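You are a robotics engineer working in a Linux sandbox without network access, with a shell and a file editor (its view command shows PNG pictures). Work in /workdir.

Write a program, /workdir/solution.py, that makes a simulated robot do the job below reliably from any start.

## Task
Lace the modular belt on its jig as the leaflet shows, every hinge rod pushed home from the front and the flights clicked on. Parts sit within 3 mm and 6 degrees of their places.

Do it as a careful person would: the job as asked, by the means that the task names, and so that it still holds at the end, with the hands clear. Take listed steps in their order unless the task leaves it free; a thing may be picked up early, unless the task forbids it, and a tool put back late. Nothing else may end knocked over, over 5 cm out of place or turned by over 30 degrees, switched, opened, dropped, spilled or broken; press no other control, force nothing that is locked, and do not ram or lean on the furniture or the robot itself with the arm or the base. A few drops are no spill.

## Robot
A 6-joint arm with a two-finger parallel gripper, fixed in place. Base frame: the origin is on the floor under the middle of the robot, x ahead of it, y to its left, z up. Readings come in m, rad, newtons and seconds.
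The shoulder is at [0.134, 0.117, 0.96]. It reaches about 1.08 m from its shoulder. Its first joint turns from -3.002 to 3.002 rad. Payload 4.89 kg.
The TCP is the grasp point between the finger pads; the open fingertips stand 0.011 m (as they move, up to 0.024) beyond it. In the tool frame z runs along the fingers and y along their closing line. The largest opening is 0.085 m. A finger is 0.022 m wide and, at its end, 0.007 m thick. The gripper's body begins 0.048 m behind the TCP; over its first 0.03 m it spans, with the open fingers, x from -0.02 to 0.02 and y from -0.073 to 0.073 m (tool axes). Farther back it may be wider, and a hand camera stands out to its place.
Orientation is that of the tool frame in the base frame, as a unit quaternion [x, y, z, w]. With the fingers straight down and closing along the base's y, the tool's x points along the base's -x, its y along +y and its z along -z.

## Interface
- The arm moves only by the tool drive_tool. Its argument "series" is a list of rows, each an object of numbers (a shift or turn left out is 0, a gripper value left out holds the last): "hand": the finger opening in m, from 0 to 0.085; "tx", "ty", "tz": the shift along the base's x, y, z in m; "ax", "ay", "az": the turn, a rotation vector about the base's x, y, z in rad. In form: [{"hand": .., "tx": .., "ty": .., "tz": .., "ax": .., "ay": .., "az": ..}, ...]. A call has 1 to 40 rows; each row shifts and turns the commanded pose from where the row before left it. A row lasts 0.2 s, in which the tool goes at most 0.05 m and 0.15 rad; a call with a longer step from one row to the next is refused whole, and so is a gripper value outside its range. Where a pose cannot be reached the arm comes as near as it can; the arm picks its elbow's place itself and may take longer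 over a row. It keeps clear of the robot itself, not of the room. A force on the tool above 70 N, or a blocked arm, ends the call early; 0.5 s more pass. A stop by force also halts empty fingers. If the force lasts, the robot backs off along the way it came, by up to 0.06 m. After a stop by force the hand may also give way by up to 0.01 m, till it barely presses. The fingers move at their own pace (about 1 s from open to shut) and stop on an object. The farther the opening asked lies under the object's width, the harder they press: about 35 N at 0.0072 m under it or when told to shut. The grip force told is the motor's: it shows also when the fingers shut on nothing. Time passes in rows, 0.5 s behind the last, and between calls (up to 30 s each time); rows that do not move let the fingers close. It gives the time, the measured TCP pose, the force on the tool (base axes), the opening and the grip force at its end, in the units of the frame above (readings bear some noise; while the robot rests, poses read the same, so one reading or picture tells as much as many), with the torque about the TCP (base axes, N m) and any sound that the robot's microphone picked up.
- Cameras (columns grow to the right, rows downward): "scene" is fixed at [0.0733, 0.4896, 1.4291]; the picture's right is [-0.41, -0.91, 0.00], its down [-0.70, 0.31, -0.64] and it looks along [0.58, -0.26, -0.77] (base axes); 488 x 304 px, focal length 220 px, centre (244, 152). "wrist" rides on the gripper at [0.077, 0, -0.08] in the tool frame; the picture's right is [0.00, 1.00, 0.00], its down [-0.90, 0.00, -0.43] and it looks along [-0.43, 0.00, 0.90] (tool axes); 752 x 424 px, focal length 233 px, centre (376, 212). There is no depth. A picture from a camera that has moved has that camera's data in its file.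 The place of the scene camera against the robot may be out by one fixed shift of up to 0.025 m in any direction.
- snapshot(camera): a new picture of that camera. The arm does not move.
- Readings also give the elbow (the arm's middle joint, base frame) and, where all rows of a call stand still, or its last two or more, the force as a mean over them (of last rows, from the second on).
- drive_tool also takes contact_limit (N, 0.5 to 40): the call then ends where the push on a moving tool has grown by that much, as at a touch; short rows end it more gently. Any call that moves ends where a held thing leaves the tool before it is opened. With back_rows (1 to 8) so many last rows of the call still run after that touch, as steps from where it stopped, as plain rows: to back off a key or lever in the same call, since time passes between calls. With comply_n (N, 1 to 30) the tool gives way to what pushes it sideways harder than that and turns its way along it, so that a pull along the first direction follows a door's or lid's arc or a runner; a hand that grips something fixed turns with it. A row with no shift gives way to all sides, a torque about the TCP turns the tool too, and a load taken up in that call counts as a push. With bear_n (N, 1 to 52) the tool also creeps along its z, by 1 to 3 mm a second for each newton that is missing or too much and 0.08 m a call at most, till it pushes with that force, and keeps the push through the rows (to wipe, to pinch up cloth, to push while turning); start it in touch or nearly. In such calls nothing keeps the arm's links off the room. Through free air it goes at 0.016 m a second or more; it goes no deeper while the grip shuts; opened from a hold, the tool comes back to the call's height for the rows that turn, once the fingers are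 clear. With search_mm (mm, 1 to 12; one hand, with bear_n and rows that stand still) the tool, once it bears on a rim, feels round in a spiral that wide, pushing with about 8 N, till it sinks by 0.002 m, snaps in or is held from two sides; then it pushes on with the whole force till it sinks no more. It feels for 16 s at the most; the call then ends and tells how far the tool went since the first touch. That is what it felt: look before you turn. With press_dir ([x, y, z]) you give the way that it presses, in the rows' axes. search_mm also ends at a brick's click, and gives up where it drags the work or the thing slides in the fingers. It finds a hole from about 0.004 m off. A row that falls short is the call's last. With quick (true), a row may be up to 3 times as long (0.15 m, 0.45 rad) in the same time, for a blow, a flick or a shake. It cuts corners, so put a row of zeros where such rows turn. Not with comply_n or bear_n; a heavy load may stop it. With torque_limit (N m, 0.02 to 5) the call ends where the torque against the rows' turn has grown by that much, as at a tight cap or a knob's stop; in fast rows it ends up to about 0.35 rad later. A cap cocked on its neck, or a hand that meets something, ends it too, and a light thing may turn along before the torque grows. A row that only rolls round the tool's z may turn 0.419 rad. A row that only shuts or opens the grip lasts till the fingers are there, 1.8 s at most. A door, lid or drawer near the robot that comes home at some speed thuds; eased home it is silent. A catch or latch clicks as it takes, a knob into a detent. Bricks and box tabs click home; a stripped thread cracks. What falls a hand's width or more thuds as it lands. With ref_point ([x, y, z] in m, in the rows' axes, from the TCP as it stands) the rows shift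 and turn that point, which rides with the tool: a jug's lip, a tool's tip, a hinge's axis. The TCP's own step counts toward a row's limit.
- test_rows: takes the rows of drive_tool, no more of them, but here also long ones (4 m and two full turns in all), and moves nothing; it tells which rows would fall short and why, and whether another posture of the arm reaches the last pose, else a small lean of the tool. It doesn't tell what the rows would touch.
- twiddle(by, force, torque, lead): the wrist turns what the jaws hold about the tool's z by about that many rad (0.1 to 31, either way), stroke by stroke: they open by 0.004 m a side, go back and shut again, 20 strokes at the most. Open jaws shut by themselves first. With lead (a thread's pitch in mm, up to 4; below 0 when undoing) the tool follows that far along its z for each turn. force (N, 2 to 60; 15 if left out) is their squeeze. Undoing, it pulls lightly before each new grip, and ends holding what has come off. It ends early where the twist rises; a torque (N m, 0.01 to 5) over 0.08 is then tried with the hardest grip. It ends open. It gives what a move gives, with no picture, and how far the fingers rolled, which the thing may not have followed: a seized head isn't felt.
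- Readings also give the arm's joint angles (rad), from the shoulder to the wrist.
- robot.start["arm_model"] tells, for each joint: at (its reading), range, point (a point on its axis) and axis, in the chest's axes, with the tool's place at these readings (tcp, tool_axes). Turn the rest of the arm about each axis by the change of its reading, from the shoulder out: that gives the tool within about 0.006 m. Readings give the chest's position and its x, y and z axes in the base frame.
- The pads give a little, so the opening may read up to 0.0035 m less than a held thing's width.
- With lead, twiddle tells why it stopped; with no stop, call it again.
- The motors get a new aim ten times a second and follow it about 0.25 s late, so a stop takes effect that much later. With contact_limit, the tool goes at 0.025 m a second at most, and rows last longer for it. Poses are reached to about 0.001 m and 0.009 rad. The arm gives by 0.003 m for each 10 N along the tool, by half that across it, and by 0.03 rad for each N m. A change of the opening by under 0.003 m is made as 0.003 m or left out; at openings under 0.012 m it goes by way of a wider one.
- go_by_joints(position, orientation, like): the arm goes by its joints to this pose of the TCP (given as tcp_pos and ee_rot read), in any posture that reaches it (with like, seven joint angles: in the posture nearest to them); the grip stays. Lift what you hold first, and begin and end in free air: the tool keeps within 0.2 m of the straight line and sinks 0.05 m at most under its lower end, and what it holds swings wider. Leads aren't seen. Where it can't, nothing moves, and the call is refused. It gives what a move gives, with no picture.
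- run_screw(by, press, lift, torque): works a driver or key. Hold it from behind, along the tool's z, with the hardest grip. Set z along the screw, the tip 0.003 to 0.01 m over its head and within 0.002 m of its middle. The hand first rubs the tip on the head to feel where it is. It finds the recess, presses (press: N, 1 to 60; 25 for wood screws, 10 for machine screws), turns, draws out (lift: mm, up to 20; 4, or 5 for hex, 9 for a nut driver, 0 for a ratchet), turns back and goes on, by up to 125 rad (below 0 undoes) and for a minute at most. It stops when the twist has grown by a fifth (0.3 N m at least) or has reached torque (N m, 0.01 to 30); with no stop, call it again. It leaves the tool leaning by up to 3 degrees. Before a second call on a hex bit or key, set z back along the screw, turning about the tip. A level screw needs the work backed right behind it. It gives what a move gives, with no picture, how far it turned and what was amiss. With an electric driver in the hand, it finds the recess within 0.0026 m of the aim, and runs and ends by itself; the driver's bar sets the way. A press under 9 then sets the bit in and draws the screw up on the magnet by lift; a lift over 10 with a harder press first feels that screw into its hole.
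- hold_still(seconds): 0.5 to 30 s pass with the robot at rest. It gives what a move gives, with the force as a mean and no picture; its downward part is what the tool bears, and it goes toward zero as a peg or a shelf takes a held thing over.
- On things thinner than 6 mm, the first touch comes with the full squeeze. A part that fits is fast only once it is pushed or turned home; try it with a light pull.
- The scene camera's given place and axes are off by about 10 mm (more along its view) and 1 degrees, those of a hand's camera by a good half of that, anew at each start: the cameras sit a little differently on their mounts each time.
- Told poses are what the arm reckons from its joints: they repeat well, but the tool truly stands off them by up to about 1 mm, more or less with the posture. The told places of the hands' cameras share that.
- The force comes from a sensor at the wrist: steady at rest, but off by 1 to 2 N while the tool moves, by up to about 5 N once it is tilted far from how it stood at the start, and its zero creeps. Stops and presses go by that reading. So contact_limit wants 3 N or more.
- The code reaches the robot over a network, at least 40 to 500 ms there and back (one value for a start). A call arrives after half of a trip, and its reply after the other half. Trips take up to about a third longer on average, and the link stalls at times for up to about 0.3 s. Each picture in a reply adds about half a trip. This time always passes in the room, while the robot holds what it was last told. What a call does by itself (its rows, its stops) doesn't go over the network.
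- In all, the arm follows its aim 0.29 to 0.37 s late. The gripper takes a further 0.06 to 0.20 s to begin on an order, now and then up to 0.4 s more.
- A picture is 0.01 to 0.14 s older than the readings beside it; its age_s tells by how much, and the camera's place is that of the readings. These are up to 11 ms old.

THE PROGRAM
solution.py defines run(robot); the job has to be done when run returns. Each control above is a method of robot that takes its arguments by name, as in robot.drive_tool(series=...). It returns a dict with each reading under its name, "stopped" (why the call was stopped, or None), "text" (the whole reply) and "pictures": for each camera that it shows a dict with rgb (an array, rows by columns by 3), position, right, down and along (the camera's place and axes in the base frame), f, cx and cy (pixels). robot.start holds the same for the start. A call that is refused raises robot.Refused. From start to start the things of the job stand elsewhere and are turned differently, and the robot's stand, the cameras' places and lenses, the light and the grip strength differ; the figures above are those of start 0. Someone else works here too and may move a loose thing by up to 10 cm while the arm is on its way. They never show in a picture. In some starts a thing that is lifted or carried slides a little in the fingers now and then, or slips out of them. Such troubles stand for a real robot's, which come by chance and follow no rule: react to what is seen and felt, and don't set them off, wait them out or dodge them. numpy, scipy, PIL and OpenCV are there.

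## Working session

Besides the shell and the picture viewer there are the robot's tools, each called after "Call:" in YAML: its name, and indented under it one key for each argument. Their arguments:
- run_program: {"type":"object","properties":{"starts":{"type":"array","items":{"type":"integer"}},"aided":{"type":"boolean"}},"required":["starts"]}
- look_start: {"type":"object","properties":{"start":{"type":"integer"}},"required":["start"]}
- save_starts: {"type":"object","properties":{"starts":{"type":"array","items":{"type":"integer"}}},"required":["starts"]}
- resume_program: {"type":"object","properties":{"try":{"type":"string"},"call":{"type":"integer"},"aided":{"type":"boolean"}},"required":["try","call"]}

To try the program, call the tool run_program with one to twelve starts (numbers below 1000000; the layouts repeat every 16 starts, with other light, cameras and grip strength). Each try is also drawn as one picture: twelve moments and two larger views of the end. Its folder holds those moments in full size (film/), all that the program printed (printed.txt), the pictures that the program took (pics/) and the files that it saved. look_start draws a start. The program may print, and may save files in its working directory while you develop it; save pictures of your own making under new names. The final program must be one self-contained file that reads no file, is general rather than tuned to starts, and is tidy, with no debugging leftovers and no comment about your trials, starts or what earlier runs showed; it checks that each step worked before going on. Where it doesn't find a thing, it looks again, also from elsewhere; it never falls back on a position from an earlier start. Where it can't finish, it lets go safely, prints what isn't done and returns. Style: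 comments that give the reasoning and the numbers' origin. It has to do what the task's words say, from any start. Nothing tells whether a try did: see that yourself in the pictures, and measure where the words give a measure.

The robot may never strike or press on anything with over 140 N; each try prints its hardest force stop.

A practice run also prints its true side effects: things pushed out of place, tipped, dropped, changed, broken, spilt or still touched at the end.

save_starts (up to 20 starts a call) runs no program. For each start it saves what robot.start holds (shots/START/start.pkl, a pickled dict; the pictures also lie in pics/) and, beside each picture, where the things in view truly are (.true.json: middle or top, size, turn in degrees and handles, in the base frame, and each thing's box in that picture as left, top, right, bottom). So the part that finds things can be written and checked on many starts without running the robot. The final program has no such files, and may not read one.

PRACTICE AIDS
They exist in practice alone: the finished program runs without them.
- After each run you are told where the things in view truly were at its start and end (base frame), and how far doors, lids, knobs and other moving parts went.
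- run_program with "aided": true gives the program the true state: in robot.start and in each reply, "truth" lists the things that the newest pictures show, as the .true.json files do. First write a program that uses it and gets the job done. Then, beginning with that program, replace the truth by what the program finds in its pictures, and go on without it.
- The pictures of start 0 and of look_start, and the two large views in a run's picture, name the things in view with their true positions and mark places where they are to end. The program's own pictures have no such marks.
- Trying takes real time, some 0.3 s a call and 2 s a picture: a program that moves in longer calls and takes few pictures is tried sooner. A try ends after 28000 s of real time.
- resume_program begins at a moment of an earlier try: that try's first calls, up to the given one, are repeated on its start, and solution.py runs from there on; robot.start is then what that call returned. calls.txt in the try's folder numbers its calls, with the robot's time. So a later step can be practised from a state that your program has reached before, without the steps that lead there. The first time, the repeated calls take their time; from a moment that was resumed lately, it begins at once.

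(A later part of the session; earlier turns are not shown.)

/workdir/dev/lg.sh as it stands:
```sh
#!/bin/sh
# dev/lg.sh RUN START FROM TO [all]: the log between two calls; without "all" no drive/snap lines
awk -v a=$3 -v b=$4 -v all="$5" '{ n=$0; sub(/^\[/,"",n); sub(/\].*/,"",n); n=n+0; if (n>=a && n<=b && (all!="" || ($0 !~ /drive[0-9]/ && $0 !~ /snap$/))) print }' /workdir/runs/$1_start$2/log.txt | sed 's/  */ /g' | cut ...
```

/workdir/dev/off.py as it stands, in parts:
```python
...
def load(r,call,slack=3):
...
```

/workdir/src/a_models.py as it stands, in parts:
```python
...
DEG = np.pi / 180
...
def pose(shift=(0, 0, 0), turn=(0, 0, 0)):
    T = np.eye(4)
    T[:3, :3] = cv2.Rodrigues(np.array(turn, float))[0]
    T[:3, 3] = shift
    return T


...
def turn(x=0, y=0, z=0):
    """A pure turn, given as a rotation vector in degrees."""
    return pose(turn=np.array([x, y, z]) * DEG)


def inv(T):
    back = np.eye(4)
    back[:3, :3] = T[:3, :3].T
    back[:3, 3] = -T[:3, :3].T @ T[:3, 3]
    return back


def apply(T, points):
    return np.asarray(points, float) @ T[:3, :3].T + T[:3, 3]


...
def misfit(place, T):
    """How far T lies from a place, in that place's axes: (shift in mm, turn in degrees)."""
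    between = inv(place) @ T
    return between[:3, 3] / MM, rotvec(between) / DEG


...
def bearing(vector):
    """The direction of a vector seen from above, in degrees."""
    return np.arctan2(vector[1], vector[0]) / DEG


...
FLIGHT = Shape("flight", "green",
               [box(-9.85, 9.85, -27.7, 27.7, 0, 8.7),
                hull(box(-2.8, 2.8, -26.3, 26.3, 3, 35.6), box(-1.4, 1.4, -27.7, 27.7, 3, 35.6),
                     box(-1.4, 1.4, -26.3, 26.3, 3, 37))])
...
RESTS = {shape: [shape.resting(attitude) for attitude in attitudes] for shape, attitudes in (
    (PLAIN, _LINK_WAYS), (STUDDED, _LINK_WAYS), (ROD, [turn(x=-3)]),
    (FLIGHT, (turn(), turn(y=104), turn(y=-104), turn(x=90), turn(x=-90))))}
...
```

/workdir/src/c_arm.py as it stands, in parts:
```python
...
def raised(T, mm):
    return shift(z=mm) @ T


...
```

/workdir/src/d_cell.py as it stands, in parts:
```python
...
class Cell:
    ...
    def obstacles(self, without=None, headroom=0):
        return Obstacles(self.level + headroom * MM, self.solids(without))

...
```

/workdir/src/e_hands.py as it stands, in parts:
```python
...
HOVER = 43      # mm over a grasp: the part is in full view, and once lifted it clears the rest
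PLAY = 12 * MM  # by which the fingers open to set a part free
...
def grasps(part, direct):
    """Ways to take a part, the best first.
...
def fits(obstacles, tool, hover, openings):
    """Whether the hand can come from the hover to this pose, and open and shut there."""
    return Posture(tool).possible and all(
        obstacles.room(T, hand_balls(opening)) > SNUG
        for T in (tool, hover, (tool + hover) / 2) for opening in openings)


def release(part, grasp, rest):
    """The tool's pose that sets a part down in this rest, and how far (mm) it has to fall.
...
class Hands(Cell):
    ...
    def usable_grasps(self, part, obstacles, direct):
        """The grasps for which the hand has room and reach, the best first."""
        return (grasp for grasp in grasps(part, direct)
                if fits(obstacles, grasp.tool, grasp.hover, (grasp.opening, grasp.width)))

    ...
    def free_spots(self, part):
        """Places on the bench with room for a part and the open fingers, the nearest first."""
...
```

```bash
cd /workdir && dev/lg.sh 029 49 326 440 all | cut -c1-200
```

```text
[326] snap
[326] rod q=0.91 at [306.6 -63.9 -5.5] yaw -25.3 tilt 0 err [-0.75 0.18 0.38] yaw -0.3 tilt 0
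[327] drive3 t=757.5 p=[318.3 -94.9 54.8] F=[ 0.3 -0.4 0.4] w=21.6/0.0 
[328] drive11 {'contact_limit': 5} t=760.5 p=[317.2 -95.9 11.5] F=[ 0.2 -0.2 0.3] w=21.6/0.1 
[329] drive3 t=762.3 p=[317.3 -95.9 11.6] F=[ 0.7 -0. 0.6] w=10.8/17.8 
[330] drive5 t=764.2 p=[318.2 -95.8 55.5] F=[ 0.2 -0.4 -0.3] w=10.8/18.0 
[330] > push_rod 12
[331] drive12 t=767.4 p=[ 100. -100.4 51.5] F=[ 0.6 -0.5 0.5] w=10.8/17.4 
[332] snap
[332] held: steady 120/0.88 [-0.05 0.07 -0.37 -0. -0. 0.24] slid 125/0.91 [-1.29 0.07 1.43 -0.01 -0.66 0.25] err [-0.9 0.27 1.2 ] yaw -0.1 tilt 1
[333] drive8 {'contact_limit': 5} t=770.3 p=[ 99.7 -100.6 23.5] F=[-0.1 -0.2 0.4] w=10.8/17.7 
[334] drive35 {'contact_limit': 35} t=778.1 p=[100.3 -37.5 24.6] F=[ 0.4 -21.6 8.4] w=5.2/7.7 
[334] !! Trouble in push_rod : a part slipped out of the fingers
[334] !! Trouble in fit_part : a part slipped out of the fingers
[334] PRINT Looking again: a part slipped out of the fingers.
[334] > free_hand
[335] drive5 t=780.0 p=[ 99. -31.7 65. ] F=[-3.8 0. -2.3] w=5.6/7.3 
[336] drive3 t=781.4 p=[ 99.2 -36.7 67.6] F=[-6.4 1.1 -3.5] w=6.0/8.3 
[337] drive3 t=784.9 p=[ 98.6 -36.6 67.1] F=[ 0.6 -0.1 0.3] w=85.2/0.1 
[337] > restock
[337] > study rod [100.3 -3.7 7.7]
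[338] drive8 t=787.5 p=[102.3 5.9 88. ] F=[ 0.1 -0.3 0.3] w=85.2/0.1 
[339] snap
[340] drive24 t=793.4 p=[93. -8.9 85.7] F=[ 0.7 -0.6 0.6] w=85.2/0.1 
[341] snap
[342] drive39 t=802.4 p=[109.2 -9.2 86.1] F=[ 0.3 -0.3 0.2] w=85.2/0.0 
[343] snap
[343] studied: 0.6 rod q=1.00 at [ 98.1 -60.8 -15.1] yaw -34.8 tilt 5 err [-0.33 -0.46 0.86] yaw -2.8 tilt 30
[343] > locate_leaflet
[344] drive25 t=813.2 p=[ -0.3 -89.9 219.6] F=[-0.1 0.6 -0.2] w=85.2/0.1 
[345] snap
[345] leaflet [ 99.2 254.3 -24. ] -60.54770727652664
[345] > take_stock
[346] drive13 t=817.1 p=[ 0. -26.8 138. ] F=[ 0.3 -0.3 0.9] w=85.2/0.0 
[347] snap
[348] drive14 t=821.2 p=[279.9 -47.9 137.3] F=[-0.1 -0.2 0.3] w=85.2/0.0 
[349] snap
[349] rod q=1.00 at [ 98.1 -60.8 -15.1] yaw -34.8 tilt 5
[349] flight q=0.87 at [204. 47.2 -5.4] yaw -222.4 tilt 0
[349] flight q=0.82 at [341.5 55. -5.5] yaw -219.8 tilt 0
[349] flight q=0.75 at [275.3 106. -5.6] yaw -240.2 tilt 0
[349] > clear_jig
[349] > move_away rod q=1.00 at [ 98.1 -60.8 -15.1] yaw -34.8 tilt 5
[349] > pick rod q=1.00 at [ 98.1 -60.8 -15.1] yaw -34.8 tilt 5
[350] drive13 t=828.0 p=[ 98.2 -60. 46.8] F=[0.1 0.1 0.4] w=85.2/0.0 
[351] drive3 t=830.4 p=[ 98.3 -60.6 46.9] F=[ 0.5 -0.2 0.7] w=16.4/0.1 
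[352] drive11 {'contact_limit': 5} t=833.4 p=[ 98.4 -60.4 3.9] F=[ 0.1 -0.3 0.6] w=16.4/0.0 
[353] drive3 t=835.3 p=[ 98.4 -60.4 3.9] F=[ 0.1 -0.2 0.4] w=5.2/20.3 
[354] drive3 t=836.7 p=[ 98.3 -68.4 4.1] F=[ 0.4 -0.1 0.2] w=5.2/19.9 
[355] drive5 t=838.5 p=[ 98. -68.5 46.8] F=[ 0.5 -0.4 0. ] w=5.2/20.0 
[355] > put_down
[356] drive15 t=842.5 p=[ 80. 143.1 49.1] F=[ 0.2 -0.5 0.5] w=5.2/20.4 
[357] drive24 {'contact_limit': 5} t=848.1 p=[ 80.3 143. 1.2] F=[ 0.5 -0.4 0.5] w=5.2/19.8 
[357] > let_go 0.0172
[358] drive3 t=849.8 p=[ 80.3 143. 1.2] F=[ 0.1 -0.3 0.5] w=16.8/0.0 
[359] drive5 t=851.6 p=[ 80.2 143. 44.2] F=[ 0.8 -0.3 -0.4] w=16.8/0.1 
[359] > check_belt
[360] drive3 t=854.0 p=[ 80.2 143. 44.2] F=[ 0.7 -0.1 -0.6] w=85.2/0.1 
[361] drive12 t=857.3 p=[-65. -4.9 94.8] F=[ 0.1 0.4 -0. ] w=85.2/0.0 
[362] snap
[363] drive6 t=859.7 p=[65.3 -5.3 95.1] F=[ 0.1 -0.6 0.1] w=85.2/0.0 
[364] snap
[364] seated 7 [ 1.5 -0.53 -0.07]
[364] seated 10 [ 0.43 -1.63 -0.02]
[364] > press_home 10 1.6293775985621928
[365] drive3 t=862.6 p=[65.2 -5.3 95.1] F=[-0. -0.3 0.1] w=0.0/17.9 
[366] drive9 t=865.2 p=[ 19.9 -58.9 49.5] F=[ 0.4 -0.5 0.4] w=0.0/16.9 
[367] drive7 {'contact_limit': 5} t=867.5 p=[ 19.9 -59.1 23.6] F=[ 0.4 -0.3 0.4] w=0.0/17.9 
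[368] drive12 {'contact_limit': 35} t=870.7 p=[ 20.7 -49.8 24.8] F=[ 3.6 -24.1 5.6] w=0.0/12.2 
[369] drive3 t=872.1 p=[ 20.5 -50.5 26.1] F=[ 0.7 -1.4 0.2] w=0.0/12.0 
[370] drive3 t=873.6 p=[ 20.6 -59.4 24. ] F=[0.3 0.1 0. ] w=0.0/17.7 
[371] drive6 t=875.6 p=[ 20.3 -59.8 94.5] F=[ 0.5 -0.5 0. ] w=0.0/18.0 
[372] drive3 t=878.3 p=[ 20.3 -59.8 94.4] F=[ 0.4 -0.5 0. ] w=85.2/0.1 
[372] seated 11 [ 0.31 -1.64 0. ]
[372] > press_home 11 1.6398582417711869
[373] drive3 t=881.0 p=[ 20.3 -59.8 94.4] F=[ 0.1 -0.4 -0.1] w=0.0/17.1 
[374] drive8 t=883.4 p=[ 59.9 -59.4 49. ] F=[ 0.1 -0.7 0.4] w=0.0/17.8 
[375] drive7 {'contact_limit': 5} t=885.7 p=[ 59.9 -59.2 24.8] F=[ 0.4 -0.3 0.5] w=0.0/18.3 
[376] drive12 {'contact_limit': 35} t=888.9 p=[ 61. -49.8 24.6] F=[ 5.3 -23.2 5.4] w=0.0/11.9 
[377] drive3 t=890.4 p=[ 61. -50.3 25. ] F=[ 0.2 -0.9 0. ] w=0.0/11.7 
[378] drive3 t=891.8 p=[ 59.6 -59.1 24.8] F=[ 0.4 -0.1 -0.1] w=0.0/17.3 
[379] drive6 t=893.8 p=[ 60.6 -60.1 93.8] F=[ 0.4 -0.6 -0.2] w=0.0/17.6 
[380] drive3 t=896.3 p=[ 60.6 -60.1 93.7] F=[ 0.4 -0.6 -0.3] w=85.2/0.0 
[380] !! Trouble in check_belt : a studded module has come out of its place
[380] PRINT Looking again: a studded module has come out of its place.
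[380] > free_hand
[380] > restock
[380] > study studded module [80. -0. 9.7]
[381] drive13 t=899.7 p=[72.4 7.4 86.1] F=[ 0.1 -0.4 0.5] w=85.2/0.1 
[382] snap
[383] drive18 t=904.5 p=[ 57.3 -23.1 80.1] F=[ 0.4 -0.6 0.4] w=85.2/0.0 
[384] snap
[385] drive36 t=912.9 p=[87.8 2.8 86.3] F=[ 0.1 -1.1 0.1] w=85.2/0.1 
[386] snap
[386] studied: 0.75 studded module q=1.00 at [77.4 1.3 17.9] yaw -43.0 tilt 24 err [-0.18 0.15 0.92] yaw -0.0 tilt 23
[386] > study plain module [120. -0. 7.]
[387] drive9 t=920.7 p=[126.2 8.6 86.1] F=[-0.4 -0.6 0.2] w=85.2/0.0 
[388] snap
[389] drive21 t=926.1 p=[109.7 0. 85.9] F=[ 0.8 -0.3 -0.2] w=85.2/0.1 
[390] snap
[391] drive39 t=935.0 p=[122.7 -7.5 85.8] F=[ 0.6 -0.6 0.2] w=85.2/0.1 
[392] snap
[392] studied: 0.62 plain module q=1.00 at [118.5 5.1 14.3] yaw -41.7 tilt 18 err [-0.37 -0.24 1.34] yaw -0.7 tilt 17
[392] > locate_leaflet
[393] drive30 t=947.1 p=[ 0.2 -90.1 220.6] F=[-0.1 0.1 -0.4] w=85.2/0.0 
[394] snap
[394] leaflet [ 99. 254.4 -24. ] -60.6113890168359
[394] > take_stock
[395] drive13 t=951.0 p=[ -0.4 -27.6 136.9] F=[ 0.6 -0.6 0.5] w=85.2/0.0 
[396] snap
[397] drive14 t=955.2 p=[280.2 -47.8 137.6] F=[ 0.2 -0.6 -0.2] w=85.2/0.1 
[398] snap
[398] plain module q=1.00 at [118.5 5.1 14.3] yaw -41.7 tilt 18
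[398] studded module q=1.00 at [77.4 1.3 17.9] yaw -43.0 tilt 24
[398] rod q=0.74 at [ 79.7 139.9 -19.6] yaw -44.1 tilt 3
[398] flight q=0.87 at [203.8 47.3 -5.5] yaw -222.4 tilt 0
[398] flight q=0.82 at [341.5 55. -5.5] yaw -220.0 tilt 0
[398] flight q=0.73 at [275.2 105.9 -5.6] yaw -240.2 tilt 0
[398] > clear_jig
[398] > move_away rod q=1.00 at [60. -6.4 7. ] yaw -44.9 tilt 0
[398] > pick rod q=1.00 at [60. -6.4 7. ] yaw -44.9 tilt 0
[399] drive14 t=959.6 p=[ 60.1 -40.6 66.8] F=[ 0.8 -0.6 0.6] w=85.2/0.0 
[400] drive3 t=962.1 p=[ 60.1 -40.6 66.8] F=[ 0.7 -0.7 0.7] w=21.6/0.0 
[401] drive11 {'contact_limit': 5} t=965.2 p=[ 59.8 -40.2 24.4] F=[ 0.4 -0.6 0. ] w=21.6/0.0 
[402] drive3 t=967.0 p=[ 59.8 -40.2 24.4] F=[ 0.6 -0.8 0.1] w=11.2/18.1 
[403] drive6 t=969.1 p=[ 60.5 -104.1 24.3] F=[ 0.4 -0.5 0.4] w=11.2/18.1 
[404] drive5 t=970.9 p=[ 59.5 -104.9 67.2] F=[ 0.4 -0.6 -0.3] w=11.2/17.4 
[404] > put_down
[405] drive12 t=974.2 p=[ -0.6 108.3 48.3] F=[ 0.3 -0.7 0.4] w=11.2/17.5 
[406] drive24 {'contact_limit': 5} t=979.9 p=[ -0.3 108.5 0. ] F=[ 0.8 -0.9 0.8] w=10.8/17.9 
[406] > let_go 0.0232
[407] drive3 t=981.7 p=[ -0.2 108.6 0. ] F=[ 0.7 -0.4 0.6] w=22.8/0.1 
[408] drive5 t=983.6 p=[ -0.1 108.1 43.7] F=[ 0.6 -0.7 -0.3] w=22.8/0.1 
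[408] > move_away plain module q=1.00 at [118.5 5.1 14.3] yaw -41.7 tilt 18
[408] > pick plain module q=1.00 at [118.5 5.1 14.3] yaw -41.7 tilt 18
[409] drive21 t=994.8 p=[115.8 8.6 67.7] F=[ 0.4 -0.8 0.8] w=22.8/0.1 
[410] drive3 t=996.9 p=[115.9 8.6 67.7] F=[ 0.4 -0.5 0.7] w=72.4/0.0 
[411] drive11 {'contact_limit': 5} t=999.9 p=[115.9 5.8 25.9] F=[ 0.4 -0.6 0. ] w=72.4/0.0 
[412] drive3 t=1001.8 p=[116. 5.7 26.1] F=[ 0.2 -0.6 0.8] w=57.6/20.5 
[413] drive5 t=1003.6 p=[115.8 8.4 68.5] F=[ 0.3 -0.6 -0.7] w=57.6/20.3 
[413] > put_down
[414] drive9 t=1006.3 p=[161.8 140. 43.6] F=[ 0.5 -0.6 0.2] w=57.6/20.6 
[415] drive24 {'contact_limit': 5} t=1011.3 p=[161.7 140. 8.8] F=[ 0.1 -0.5 0.4] w=57.6/20.4 stopped in row 21 
[415] > let_go 0.0696
[416] drive3 t=1013.0 p=[161.7 140. 8.8] F=[ 0.2 -0.6 0.1] w=69.6/0.1 
[417] drive5 t=1014.8 p=[161.2 140.1 51.7] F=[ 0.6 -0.7 -0.1] w=69.6/0.1 
[417] > move_away studded module q=1.00 at [77.4 1.3 17.9] yaw -43.0 tilt 24
[417] > pick studded module q=1.00 at [77.4 1.3 17.9] yaw -43.0 tilt 24
[418] drive29 t=1030.5 p=[72.7 1. 71.1] F=[ 0.4 -0.1 0.1] w=69.6/0.1 
[419] drive3 t=1032.0 p=[73.8 0.9 71.3] F=[ 0.3 -0.1 -0.1] w=69.6/0.0 
[420] drive11 {'contact_limit': 5} t=1035.0 p=[74. 1.3 28.5] F=[ 0.1 -0.5 0.5] w=69.6/0.1 
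[421] drive3 t=1037.5 p=[74.8 0.7 28.6] F=[ 0.1 -0.6 0.1] w=56.4/21.6 
[422] drive5 t=1039.4 p=[73.4 1.3 71.2] F=[-0.2 -0.4 -0.6] w=56.4/22.1 
[422] > put_down
[423] drive11 t=1042.5 p=[-78.6 140.3 44. ] F=[ 0.3 -0.7 0.1] w=56.4/21.7 
[424] drive24 {'contact_limit': 5} t=1046.9 p=[-78.6 140.3 12.5] F=[ 0.8 -0.7 -0.2] w=56.4/21.6 stopped in row 18 
[424] !! Trouble in put_down : something lies on the spot that was free
[424] !! Trouble in move_away : something lies on the spot that was free
[424] !! Trouble in clear_jig : something lies on the spot that was free
[424] PRINT Looking again: something lies on the spot that was free.
[424] > free_hand
[425] drive4 t=1048.6 p=[-78.4 140.6 32.9] F=[ 0.4 -0.7 -0.5] w=56.4/21.4 
[425] > put_down
[426] drive10 t=1051.5 p=[-237.8 139.2 43.6] F=[ 0.6 -0.6 -0.2] w=56.4/21.7 
[427] drive24 {'contact_limit': 5} t=1056.0 p=[-237.8 139.5 12. ] F=[ 0.1 -0.7 0. ] w=56.4/21.2 stopped in row 19 
[427] !! Trouble in put_down : something lies on the spot that was free
[427] !! Trouble in free_hand : something lies on the spot that was free
[427] PRINT Looking again: something lies on the spot that was free.
[427] > free_hand
[428] drive4 t=1057.7 p=[-238.1 139.9 32.2] F=[ 0.6 -0.5 -1. ] w=56.4/21.6 
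[428] > put_down
[429] drive10 t=1060.6 p=[-277.7 -20.5 43.7] F=[ 0.6 -0.6 -0.3] w=56.0/20.9 
[430] drive24 {'contact_limit': 5} t=1064.7 p=[-277.8 -19.9 14. ] F=[-0. -0.7 1.1] w=56.0/20.8 stopped in row 17 
[430] !! Trouble in put_down : something lies on the spot that was free
[430] !! Trouble in free_hand : something lies on the spot that was free
[430] PRINT Looking again: something lies on the spot that was free.
[430] > withdraw
[430] > free_hand
[431] drive4 t=1066.3 p=[-277.9 -20. 34.1] F=[ 0.4 -0.7 -0.8] w=56.0/21.0 
[431] > put_down
[431] !! Trouble in put_down : there is no room to put a studded module down
[431] !! Trouble in free_hand : there is no room to put a studded module down
[432] drive40 {'contact_limit': 5} t=1068.5 p=[-277.8 -20. 13.3] F=[ 0.5 -0.8 -0.2] w=56.0/21.2 stopped in row 7 
[432] > let_go 0.068
[433] drive3 t=1070.2 p=[-277.8 -19.9 13.6] F=[ 0.5 -0.4 -0.2] w=68.0/0.1 
[434] drive5 t=1072.0 p=[-277.8 -20. 56.5] F=[ 0.4 -0.4 -0.5] w=68.0/0.0 
[435] drive28 t=1078.5 p=[ -0.9 -99.5 180.4] F=[ 0.1 -0.2 0.2] w=68.0/0.1 
[435] PRINT Not done: something lies on the spot that was free. Not in place: 1 x plain module, 1 x studded module, 2 x rod, 3 x flight.
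```

```bash
cd /workdir && grep -n "PRINT\|INJECT" runs/029_start53/log.txt | sed 's/  */ /g' | cut -c1-170; ls runs/029_start53 | grep -v '^s[0-9]' | head; tail -60 runs/029_start53/log.txt | grep -v "drive[0-9]\|snap$" | sed 's/  */ /g' | cut -c1-200
```

```text
88:[56] INJECT drop of plain module at [-198. 88. 31.9]
93:[58] PRINT Looking again: a part was let go for practice.
166:[101] PRINT Looking again: the fingers met something on their way to a plain module.
261:[159] INJECT drop of studded module at [ -4.2 -80.1 32.5]
266:[161] PRINT Looking again: a part was let go for practice.
389:[241] INJECT drop of studded module at [-0.6 -0.6 32.1]
394:[243] PRINT Looking again: a part was let go for practice.
517:[322] INJECT drop of plain module at [119.6 0.6 32. ]
522:[324] PRINT Looking again: a part was let go for practice.
623:[392] INJECT drop of rod at [232.6 -48.9 37.8]
628:[394] PRINT Looking again: a part was let go for practice.
820:[530] INJECT drop of rod at [135.4 -89.1 38. ]
825:[532] PRINT Looking again: a part was let go for practice.
925:[594] INJECT drop of flight at [-78.6 -0.5 39.5]
930:[596] PRINT Looking again: a part was let go for practice.
988:[632] INJECT drop of flight at [229.3 153. 40.1]
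993:[634] PRINT Looking again: a part was let go for practice.
1082:[692] INJECT drop of flight at [318.9 179.4 39.4]
1087:[694] PRINT Looking again: a part was let go for practice.
1244:[798] PRINT Looking again: a flight cannot be got the right way into the fingers.
1429:[930] PRINT Looking again: a flight cannot be got the right way into the fingers.
1611:[1060] PRINT Looking again: a flight cannot be got the right way into the fingers.
1794:[1191] PRINT Looking again: a flight cannot be got the right way into the fingers.
1800:[1194] PRINT Not done: a flight cannot be got the right way into the fingers. Not in place: 1 x flight.
calls.txt
film
film.png
log.txt
pics
printed.txt
solution.py
[1156] > put_down
[1158] > let_go 0.0319
[1160] > pick flight q=1.00 at [319.9 180. 3.7] yaw -45.3 tilt 90
[1162] > inspect flight q=1.00 at [319.9 180. 3.7] yaw -45.3 tilt 90
[1163] flight q=0.87 at [319.9 180.2 3.6] yaw -132.8 tilt 90 err [-0.28 0.58 0.01] yaw -87.8 tilt 90
[1166] > put_down
[1168] > let_go 0.0319
[1170] > pick flight q=1.00 at [319.9 180. 3.7] yaw -45.3 tilt 90
[1172] > inspect flight q=1.00 at [319.9 180. 3.7] yaw -45.3 tilt 90
[1173] flight q=0.85 at [319.5 179.3 4. ] yaw -70.0 tilt 90 err [-0.13 0.27 0.41] yaw -25.0 tilt 90
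[1177] > put_down
[1179] > let_go 0.0319
[1181] > pick flight q=1.00 at [319.9 180. 3.7] yaw -45.3 tilt 90
[1183] > inspect flight q=1.00 at [319.9 180. 3.7] yaw -45.3 tilt 90
[1184] flight q=0.87 at [319.2 180.1 3.7] yaw -85.1 tilt 90 err [0.15 0.01 0.11] yaw -40.1 tilt 90
[1187] > put_down
[1189] > let_go 0.0319
[1191] !! Trouble in fit_part : a flight cannot be got the right way into the fingers
[1191] PRINT Looking again: a flight cannot be got the right way into the fingers.
[1191] > withdraw
[1191] > free_hand
[1194] PRINT Not done: a flight cannot be got the right way into the fingers. Not in place: 1 x flight.
```

```bash
cd /workdir && dev/lg.sh 029 53 688 770 all | grep -v "snap$" | cut -c1-170; echo ......; dev/lg.sh 029 53 90 103 all | cut -c1-170
```

```text
[688] flight q=0.95 at [319.7 179.4 -5.5] yaw -225.5 tilt 1 err [ 0.08 -0.81 0.87] yaw 179.5 tilt 0
[689] drive12 {'contact_limit': 5} t=1714.5 p=[320.4 179.6 -0.4] F=[-0.1 0.1 0.2] w=72.4/0.0 
[690] drive3 t=1716.5 p=[320.4 179.6 -0.4] F=[-0.4 0.4 0.4] w=56.0/24.3 
[691] drive5 t=1718.4 p=[319.6 179.4 43. ] F=[-0.9 0.2 -0.8] w=56.0/24.2 
[691] > click_flight 15
[692] drive3 t=1719.8 p=[319.7 179.6 63. ] F=[-0.6 0.5 -0.7] w=56.0/24.3 
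[692] INJECT drop of flight at [318.9 179.4 39.4]
[693] drive5 t=1721.7 p=[316.6 179.2 63.2] F=[-0.3 0.4 -0.5] w=64.8/0.0 
[694] drive3 t=1723.6 p=[316.6 179.2 63.2] F=[-0.3 -0.1 -0.4] w=47.6/0.1 
[694] !! Trouble in click_flight : a part was let go for practice
[694] !! Trouble in fit_part : a part was let go for practice
[694] PRINT Looking again: a part was let go for practice.
[694] > free_hand
[695] drive5 t=1725.4 p=[316. 178.9 106.1] F=[-0.4 -0.2 -0.3] w=47.6/0.0 
[696] drive3 t=1727.5 p=[316. 178.9 106.1] F=[-0.4 -0.2 -0.3] w=85.1/0.1 
[696] > restock
[696] > study flight [316. 179.3 58.1]
[697] drive22 t=1732.8 p=[311.3 189.2 86.9] F=[0.3 0.4 0. ] w=85.1/0.0 
[699] drive23 t=1738.6 p=[296.2 153.5 80.8] F=[-0.5 0.2 -0.2] w=85.1/0.1 
[701] drive40 t=1747.8 p=[326.9 178.9 86.3] F=[-0.9 1. -0.2] w=85.1/0.0 
[702] drive1 t=1748.8 p=[326.8 179. 86.5] F=[-0.9 0.8 -0. ] w=85.1/0.0 
[703] studied: 0.71 flight q=1.00 at [320.8 175.6 4.7] yaw -180.5 tilt 90 err [-0.83 -0.29 1.1 ] yaw -144.5 tilt 90
[703] > locate_leaflet
[704] drive30 t=1760.7 p=[ -0.1 -90. 220.2] F=[ 0.5 1.1 -1.3] w=85.1/0.1 
[705] leaflet [ 53.4 243.8 -24. ] -40.40736220037265
[705] > take_stock
[706] drive13 t=1764.6 p=[ 0.1 -28.3 137.8] F=[-0.4 0.2 0.2] w=85.1/0.1 
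[707] flight q=1.00 at [320.8 175.6 4.7] yaw -180.5 tilt 90
[707] > clear_jig
[707] > check_belt
[708] drive8 t=1767.4 p=[-65.5 -4.8 94. ] F=[-0.6 0.6 -0.1] w=85.1/0.1 
[710] drive9 t=1770.3 p=[64.9 -5.3 95.6] F=[-0.8 0.8 0.1] w=85.1/0.1 
[711] seated 0 [ 0.4 -1.56 -0.09]
[711] seated 5 [ 0.32 -1.18 0.88]
[711] > fit_part 15
[711] > pick flight q=1.00 at [320.8 175.6 4.7] yaw -180.5 tilt 90
[712] drive16 t=1785.5 p=[319.2 186.7 46.5] F=[-0.4 0.6 0.3] w=85.1/0.0 
[713] drive3 t=1787.8 p=[319.2 186.7 46.1] F=[-0.5 0.2 -0.2] w=35.7/0.0 
[714] drive11 {'contact_limit': 5} t=1790.8 p=[319. 187.1 2.7] F=[-0.4 0.2 0.3] w=35.3/0.0 
[715] drive3 t=1792.7 p=[319. 187.2 2.8] F=[-0.6 0.6 0.2] w=19.9/25.8 
[716] drive5 t=1794.5 p=[318.8 186.4 45.9] F=[-0.4 -0. -0.3] w=19.9/25.7 
[716] > put_down
[717] drive7 t=1797.3 p=[319.8 192. 48.2] F=[-0.1 -0.1 -0.3] w=19.9/25.9 
[718] drive24 {'contact_limit': 5} t=1803.3 p=[320. 192.2 2.9] F=[-0.4 0.5 1. ] w=19.9/26.1 stopped in row 24 
[718] > let_go 0.0319
[719] drive3 t=1805.1 p=[320. 192.2 3. ] F=[-0.4 0.4 0.2] w=31.8/0.1 
[720] drive5 t=1807.0 p=[319.8 192.2 45.8] F=[-0.6 0.6 -0.5] w=31.8/0.1 
[720] > pick flight q=1.00 at [319.9 180. 3.7] yaw -225.3 tilt 90
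[721] drive13 t=1820.0 p=[320.1 190.6 47.9] F=[-0.3 -0. -0.2] w=31.8/0.1 
[722] drive3 t=1821.5 p=[320.1 190.7 48. ] F=[-0.4 0.2 -0.2] w=36.0/0.0 
[722] > inspect flight q=1.00 at [319.9 180. 3.7] yaw -225.3 tilt 90
[723] flight q=0.88 at [319.7 181.9 3.7] yaw -253.0 tilt 90 err [-0.12 -0.07 0.08] yaw 152.0 tilt 90
[724] drive3 t=1827.9 p=[320. 193.7 48. ] F=[-0.4 0.4 -0.1] w=36.0/0.1 
[725] drive11 {'contact_limit': 5} t=1830.9 p=[320.2 193.6 5. ] F=[-0.5 0.5 0.7] w=36.0/0.1 
[726] drive3 t=1833.0 p=[320.2 193.7 5.2] F=[-0.5 0.4 0.6] w=19.9/24.1 
[727] drive5 t=1834.9 p=[319.2 193.2 46.9] F=[-0.3 0.1 -0.5] w=19.9/24.1 
[727] > put_down
[728] drive6 t=1837.4 p=[320.5 191.7 52.3] F=[-0.6 0.4 -0.5] w=19.9/23.9 
[729] drive25 {'contact_limit': 5} t=1843.2 p=[320. 191.4 5.1] F=[-0.4 1.1 1.9] w=19.9/24.1 
[729] > let_go 0.0319
[730] drive3 t=1845.1 p=[320.2 191.3 4.2] F=[-0.7 -0. 0.1] w=32.5/0.0 
[731] drive5 t=1846.9 p=[319.9 191.5 46.9] F=[-0.6 0.6 -0.4] w=32.5/0.1 
[731] > pick flight q=1.00 at [319.9 180. 3.7] yaw -225.3 tilt 90
[732] drive13 t=1859.5 p=[320.1 191.3 48.5] F=[ 0.2 0.2 -0.3] w=31.8/0.0 
[733] drive3 t=1860.9 p=[320.1 191.3 48.6] F=[-0.4 0.2 -0.4] w=36.0/0.0 
[733] > inspect flight q=1.00 at [319.9 180. 3.7] yaw -225.3 tilt 90
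[734] flight q=0.86 at [319.7 179.6 3.7] yaw -256.6 tilt 90 err [0.25 0.3 0.05] yaw 149.4 tilt 90
[735] drive3 t=1867.3 p=[320.3 191.5 47.7] F=[-0.4 0.4 0.3] w=36.0/0.1 
[736] drive11 {'contact_limit': 5} t=1870.3 p=[319.1 190.8 4.8] F=[-0.6 0.1 0.2] w=36.0/0.0 
[737] drive3 t=1872.4 p=[319.1 190.8 5.1] F=[-1.2 0.2 0.8] w=19.9/24.1 
[738] drive5 t=1874.4 p=[319.1 190.5 46.9] F=[-1.1 0.3 -0.5] w=19.9/23.9 
[738] > put_down
[739] drive6 t=1876.9 p=[320.2 191. 52. ] F=[-0.1 0.1 -0.2] w=19.9/24.3 
[740] drive24 {'contact_limit': 5} t=1882.6 p=[320.4 191.3 5.2] F=[-0.3 0.6 2. ] w=19.9/23.6 
[740] > let_go 0.0319
[741] drive3 t=1884.2 p=[320.4 191.1 4. ] F=[-0.4 0.5 -0.1] w=32.5/0.1 
[742] drive5 t=1886.0 p=[320.5 191.3 47. ] F=[-0.4 0.8 -0.6] w=32.5/0.1 
[742] > pick flight q=1.00 at [319.9 180. 3.7] yaw -225.3 tilt 90
[743] drive13 t=1898.6 p=[319.8 191.5 48.3] F=[-0.4 0.1 0.4] w=32.5/0.0 
[744] drive3 t=1900.0 p=[319.7 191.5 48.3] F=[-0.3 0.1 0.1] w=36.4/0.2 
[744] > inspect flight q=1.00 at [319.9 180. 3.7] yaw -225.3 tilt 90
[745] flight q=0.86 at [320.2 179.8 3.8] yaw -242.7 tilt 90 err [-0.3 0.14 0.15] yaw 162.3 tilt 90
[746] drive11 {'contact_limit': 5} t=1907.5 p=[319.8 191.3 5. ] F=[-0.2 0.4 0.2] w=36.0/0.1 
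[747] drive3 t=1909.0 p=[319.9 191.3 5.2] F=[-0.2 0.9 0.2] w=36.4/0.1 
[748] drive3 t=1910.8 p=[319.8 191.4 5.4] F=[-0.4 0.8 0.8] w=19.9/26.7 
[749] drive5 t=1912.7 p=[319.8 191. 47.2] F=[-0.6 0.8 -0.5] w=19.9/26.6 
[749] > put_down
[750] drive3 t=1914.6 p=[320. 191. 52.] F=[-0.5 0.4 -0.8] w=19.9/26.1 
[751] drive24 {'contact_limit': 5} t=1920.2 p=[320.2 191. 5.6] F=[-0.3 0.1 2.9] w=19.9/26.3 
[751] > let_go 0.0319
[752] drive3 t=1922.1 p=[320.2 191. 3.8] F=[-0.5 0.6 0.3] w=31.8/0.1 
[753] drive5 t=1923.9 p=[319.9 190.9 46.8] F=[-0.3 0.4 -0.2] w=31.8/0.1 
[753] > pick flight q=1.00 at [319.9 180. 3.7] yaw -225.3 tilt 90
[754] drive13 t=1935.7 p=[319.6 191.5 47.7] F=[-0.3 0.6 -0.2] w=31.8/0.2 
[755] drive3 t=1937.2 p=[319.7 191.5 47.8] F=[-0.6 0.4 -0.1] w=36.0/0.1 
[755] > inspect flight q=1.00 at [319.9 180. 3.7] yaw -225.3 tilt 90
[756] flight q=0.85 at [320.2 180. 3.9] yaw -265.5 tilt 90 err [-0.2 0.25 0.29] yaw 139.5 tilt 90
[757] drive3 t=1943.6 p=[320.4 191.7 45.6] F=[-0. 0.7 -0.1] w=36.0/0.1 
[758] drive11 {'contact_limit': 5} t=1946.7 p=[320.1 191.4 2.4] F=[-0.4 0.3 0.2] w=36.0/0.1 
[759] drive3 t=1948.9 p=[320.2 191.5 2.5] F=[-0.4 0.6 0.6] w=19.9/24.2 
[760] drive5 t=1950.8 p=[320. 191.5 45.4] F=[-0.1 0.4 -0.7] w=19.9/23.8 
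[760] > put_down
[761] drive6 t=1953.2 p=[320.5 191.8 48.5] F=[ 0.3 0.4 -0.5] w=19.9/23.9 
[762] drive24 {'contact_limit': 5} t=1958.9 p=[320.3 191.9 2.5] F=[-0.7 -0.1 3.2] w=19.9/23.7 
[762] > let_go 0.0319
[763] drive3 t=1960.7 p=[320.5 191.9 0.6] F=[-0.2 0.4 -0.2] w=32.5/0.1 
[764] drive5 t=1962.6 p=[320.4 191.7 43.8] F=[-0. 0.8 -0.2] w=32.5/0.1 
[764] > pick flight q=1.00 at [319.9 180. 3.7] yaw -225.3 tilt 90
[765] drive13 t=1974.2 p=[320.1 191.2 47.4] F=[-0.6 0.6 0.3] w=31.8/0.2 
[766] drive3 t=1975.7 p=[319.6 191. 47.6] F=[-0.8 0.4 -0.3] w=36.0/0.1 
[766] > inspect flight q=1.00 at [319.9 180. 3.7] yaw -225.3 tilt 90
[767] flight q=0.88 at [320. 180.1 3.8] yaw -231.6 tilt 90 err [-0.2 0.48 0.21] yaw 174.4 tilt 90
[768] drive3 t=1981.4 p=[320.3 191.8 48. ] F=[-0.3 0.4 -0.4] w=36.0/0.1 
[769] drive11 {'contact_limit': 5} t=1984.4 p=[320.6 191.5 5.3] F=[-0.6 0.6 0.3] w=36.0/0.2 
[770] drive3 t=1986.5 p=[320.6 191.5 5.1] F=[-0.5 0.8 0.4] w=19.9/24.0 
......
[90] snap
[91] drive31 t=224.2 p=[300.3 237.5 110. ] F=[ 0.9 1.2 -0.8] w=85.1/0.1 
[92] snap
[93] drive34 t=232.5 p=[479.3 88.7 135.1] F=[ 0.1 1.3 -0.4] w=85.1/0.1 
[94] snap
[95] drive11 t=236.2 p=[ 449.3 -117.7 137. ] F=[0.3 0.4 0.4] w=85.1/0.0 
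[96] snap
[96] plain module q=1.00 at [-196.3 88. -17.1] yaw 43.9 tilt 0
[96] plain module q=0.93 at [ -83.9 -118.8 -17.5] yaw 41.4 tilt 0
[96] plain module q=0.91 at [-320.6 147.1 -17.5] yaw -80.8 tilt 0
[96] plain module q=0.90 at [-70.2 139.3 -16.7] yaw -19.2 tilt 1
[96] studded module q=0.95 at [ 18.9 -103.2 -13.8] yaw -198.8 tilt 0
[96] studded module q=0.94 at [-308.4 -38.6 -14.9] yaw -4.5 tilt 0
[96] studded module q=0.93 at [-444.2 -4.2 -15. ] yaw 84.4 tilt 0
[96] rod q=0.88 at [280.5 -3.5 -4.9] yaw -79.8 tilt 0
[96] rod q=0.87 at [421.4 -98.5 -4.9] yaw -79.6 tilt 0
[96] rod q=0.86 at [393. -80.3 -4.8] yaw -79.7 tilt 0
[96] rod q=0.86 at [336.9 -41.7 -4.9] yaw -79.7 tilt 0
[96] rod q=0.86 at [308.9 -22.4 -4.9] yaw -79.7 tilt 0
[96] rod q=0.85 at [365. -60.9 -4.9] yaw -79.8 tilt 0
[96] flight q=0.92 at [137.5 140.1 -4.9] yaw -200.0 tilt 1
[96] flight q=0.92 at [229.2 153.3 -4.9] yaw -203.1 tilt 0
[96] flight q=0.91 at [331.9 192.9 -4.8] yaw -193.4 tilt 0
[96] > clear_jig
[96] > check_belt
[96] > fit_part 0
[96] > pick plain module q=1.00 at [-196.3 88. -17.1] yaw 43.9 tilt 0
[97] drive27 t=243.8 p=[-196.2 88.7 41. ] F=[-0.1 0.6 0.6] w=85.1/0.1 
[98] drive3 t=245.7 p=[-196.3 88.7 41.1] F=[0.1 0.1 0.4] w=72.4/0.1 
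[99] drive11 {'contact_limit': 5} t=248.8 p=[-196.7 88.3 3.8] F=[0.9 0.2 2.2] w=72.4/0.4 stopped in row 11 
[100] drive4 t=250.5 p=[-196.6 87.4 41. ] F=[-0.2 0.6 0.3] w=72.4/0.1 
[101] drive3 t=251.9 p=[-196.2 88.5 40.7] F=[ 0.1 -0.1 0.4] w=72.4/0.2 
[101] !! Trouble in pick : the fingers met something on their way to a plain module
[101] !! Trouble in fit_part : the fingers met something on their way to a plain module
[101] PRINT Looking again: the fingers met something on their way to a plain module.
[101] > free_hand
[102] drive5 t=253.8 p=[-196.2 88. 83.4] F=[-0.4 0.3 0.3] w=72.4/0.1 
[103] drive3 t=255.8 p=[-196.2 88. 83.3] F=[-0. 0.3 0. ] w=85.1/0.1 
[103] > restock
[103] > study plain module [-196.3 88. -17.1]
```

```bash
cd /workdir && cat > /tmp/p.py <<'E'
import sys; sys.path.insert(0,'/workdir/dev')
from off import *
import time
job,v=load('/workdir/runs/029_start53',734)
part=[p for p in job.loose if p.shape is FLIGHT][0]
print(misfit(job.jig,part.pose), part.pose[:3,:3])
ob=job.obstacles(without=part)
us=list(job.usable_grasps(part,ob,False)); al=grasps(part,False)
print(len(al),len(us))
def tilt(T): return -np.arcsin(np.clip(T[2,0],-1,1))/DEG
for ri,rest in enumerate(RESTS[FLIGHT]):
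    rows=[(round(tilt(g.tool)),round(g.width*1e3),round(tilt(release(part,g,rest)[0])),round(release(part,g,rest)[1],1)) for g in us if release(part,g,rest)[1]<8]
    print(ri,len(rows),sorted(set(rows))[:30])
print([ (apply(inv(job.jig),s)[:2]*1e3).round() for s in job.free_spots(part)])
rest=RESTS[FLIGHT][0]
for g in us:
    tool,fall=release(part,g,rest)
    if fall<8:
        ok=[]
        for k,spot in enumerate(job.free_spots(part)):
            for yaw in range(0,360,15):
                T=pose(spot)@turn(z=bearing(job.jig[:,0])+yaw)@tool
                if fits(ob,T,raised(T,HOVER),[g.width+PLAY]): ok.append((k,yaw))
        print(round(tilt(g.tool)),round(tilt(tool)),round(fall,1),len(ok),ok[:6])
E
python3 /tmp/p.py
```

```text
(array([319.95, 198.46,   3.73]), array([   0.12,  127.32, -127.13])) [[-0.7  -0.   -0.71]
 [ 0.71 -0.   -0.7 ]
 [ 0.   -1.    0.  ]]
864 240
0 50 [(-50, 20, 40, np.float64(5.1)), (-42, 20, 48, np.float64(5.1)), (25, 20, -65, np.float64(3.5)), (34, 20, -56, np.float64(4.5)), (40, 20, -50, np.float64(4.9))]
1 0 []
2 0 []
3 0 []
4 240 [(-50, 20, -50, 0), (-42, 20, -42, 0), (-34, 20, -34, 0), (-25, 20, -25, 0), (-13, 20, -13, 0), (0, 20, 0, 0), (13, 20, 13, 0), (25, 20, 25, 0), (34, 20, 34, 0), (40, 20, 40, 0)]
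[array([320., 180.]), array([280., 180.]), array([320., 140.]), array([280., 140.]), array([240., 180.]), array([320., 100.]), array([240., 140.]), array([280., 100.]), array([360., 100.]), array([240., 100.]), array([200., 180.]), array([200., 140.]), array([360.,  60.]), array([160., 180.]), array([160., 140.]), array([120., 180.]), array([120., 140.]), array([ 80., 180.]), array([ 80., 140.]), array([ 40., 140.]), array([ 280., -100.]), array([ 240., -100.]), array([ -0., 140.]), array([-40., 140.]), array([-80., 140.]), array([-120.,  140.]), array([-160.,  140.]), array([-200.,  140.]), array([-240.,  140.]), array([-240.,  100.]), array([-240.,   60.]), array([-280.,  140.]), array([-280.,  100.]), array([-240.,  -60.]), array([-280.,   60.]), array([-280.,   20.]), array([-280.,  -20.]), array([-320.,  140.]), array([-320.,  100.]), array([-320.,   60.]), array([-320.,   20.]), array([-320.,  -20.]), array([-360.,   60.]), array([-360.,   20.]), array([-360.,  -20.]), array([-400.,   20.])]
25 -65 3.5 134 [(17, 60), (17, 75), (18, 45), (18, 60), (18, 75), (18, 90)]
34 -56 4.5 320 [(14, 15), (14, 30), (14, 45), (14, 60), (14, 75), (14, 90)]
25 -65 3.5 134 [(17, 60), (17, 75), (18, 45), (18, 60), (18, 75), (18, 90)]
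40 -50 4.9 442 [(9, 0), (9, 15), (9, 30), (9, 45), (9, 60), (9, 75)]
-42 48 5.1 399 [(9, 60), (9, 75), (9, 90), (9, 240), (9, 255), (9, 270)]
34 -56 4.5 320 [(14, 15), (14, 30), (14, 45), (14, 60), (14, 75), (14, 90)]
-50 40 5.1 543 [(6, 0), (6, 15), (6, 30), (6, 45), (6, 60), (6, 75)]
40 -50 4.9 442 [(9, 0), (9, 15), (9, 30), (9, 45), (9, 60), (9, 75)]
-42 48 5.1 399 [(9, 60), (9, 75), (9, 90), (9, 240), (9, 255), (9, 270)]
25 -65 3.5 133 [(17, 60), (17, 75), (18, 45), (18, 60), (18, 75), (18, 90)]
-50 40 5.1 543 [(6, 0), (6, 15), (6, 30), (6, 45), (6, 60), (6, 75)]
34 -56 4.5 322 [(14, 15), (14, 30), (14, 45), (14, 60), (14, 75), (14, 90)]
25 -65 3.5 133 [(17, 60), (17, 75), (18, 45), (18, 60), (18, 75), (18, 90)]
40 -50 4.9 431 [(9, 0), (9, 15), (9, 30), (9, 45), (9, 60), (9, 75)]
-42 48 5.1 396 [(9, 0), (9, 60), (9, 75), (9, 90), (9, 240), (9, 255)]
34 -56 4.5 322 [(14, 15), (14, 30), (14, 45), (14, 60), (14, 75), (14, 90)]
-50 40 5.1 526 [(6, 0), (6, 15), (6, 30), (6, 45), (6, 60), (6, 75)]
40 -50 4.9 431 [(9, 0), (9, 15), (9, 30), (9, 45), (9, 60), (9, 75)]
-42 48 5.1 396 [(9, 0), (9, 60), (9, 75), (9, 90), (9, 240), (9, 255)]
25 -65 3.5 131 [(17, 60), (17, 75), (18, 45), (18, 60), (18, 75), (18, 90)]
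-50 40 5.1 526 [(6, 0), (6, 15), (6, 30), (6, 45), (6, 60), (6, 75)]
34 -56 4.5 320 [(14, 15), (14, 30), (14, 45), (14, 60), (14, 75), (14, 90)]
25 -65 3.5 131 [(17, 60), (17, 75), (18, 45), (18, 60), (18, 75), (18, 90)]
40 -50 4.9 427 [(9, 0), (9, 15), (9, 30), (9, 45), (9, 60), (9, 75)]
-42 48 5.1 394 [(9, 0), (9, 60), (9, 75), (9, 90), (9, 240), (9, 255)]
34 -56 4.5 320 [(14, 15), (14, 30), (14, 45), (14, 60), (14, 75), (14, 90)]
-50 40 5.1 518 [(6, 0), (6, 15), (6, 30), (6, 45), (6, 60), (6, 75)]
40 -50 4.9 427 [(9, 0), (9, 15), (9, 30), (9, 45), (9, 60), (9, 75)]
-42 48 5.1 394 [(9, 0), (9, 60), (9, 75), (9, 90), (9, 240), (9, 255)]
-50 40 5.1 518 [(6, 0), (6, 15), (6, 30), (6, 45), (6, 60), (6, 75)]
25 -65 3.5 132 [(17, 45), (17, 60), (17, 75), (18, 45), (18, 60), (18, 75)]
34 -56 4.5 320 [(14, 15), (14, 30), (14, 45), (14, 60), (14, 75), (14, 90)]
25 -65 3.5 132 [(17, 45), (17, 60), (17, 75), (18, 45), (18, 60), (18, 75)]
40 -50 4.9 429 [(9, 0), (9, 15), (9, 30), (9, 45), (9, 60), (9, 75)]
-42 48 5.1 388 [(9, 0), (9, 60), (9, 75), (9, 90), (9, 240), (9, 255)]
34 -56 4.5 320 [(14, 15), (14, 30), (14, 45), (14, 60), (14, 75), (14, 90)]
-50 40 5.1 514 [(6, 0), (6, 15), (6, 30), (6, 45), (6, 60), (6, 75)]
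40 -50 4.9 429 [(9, 0), (9, 15), (9, 30), (9, 45), (9, 60), (9, 75)]
-42 48 5.1 388 [(9, 0), (9, 60), (9, 75), (9, 90), (9, 240), (9, 255)]
-50 40 5.1 514 [(6, 0), (6, 15), (6, 30), (6, 45), (6, 60), (6, 75)]
25 -65 3.5 123 [(17, 45), (17, 60), (17, 75), (18, 60), (18, 75), (18, 90)]
34 -56 4.5 326 [(14, 15), (14, 30), (14, 45), (14, 60), (14, 75), (14, 90)]
25 -65 3.5 123 [(17, 45), (17, 60), (17, 75), (18, 60), (18, 75), (18, 90)]
40 -50 4.9 408 [(9, 0), (9, 15), (9, 30), (9, 45), (9, 60), (9, 75)]
-42 48 5.1 383 [(9, 0), (9, 60), (9, 75), (9, 90), (9, 240), (9, 255)]
34 -56 4.5 326 [(14, 15), (14, 30), (14, 45), (14, 60), (14, 75), (14, 90)]
-50 40 5.1 490 [(6, 0), (6, 15), (6, 30), (6, 45), (6, 60), (6, 75)]
40 -50 4.9 408 [(9, 0), (9, 15), (9, 30), (9, 45), (9, 60), (9, 75)]
-42 48 5.1 383 [(9, 0), (9, 60), (9, 75), (9, 90), (9, 240), (9, 255)]
-50 40 5.1 490 [(6, 0), (6, 15), (6, 30), (6, 45), (6, 60), (6, 75)]
```

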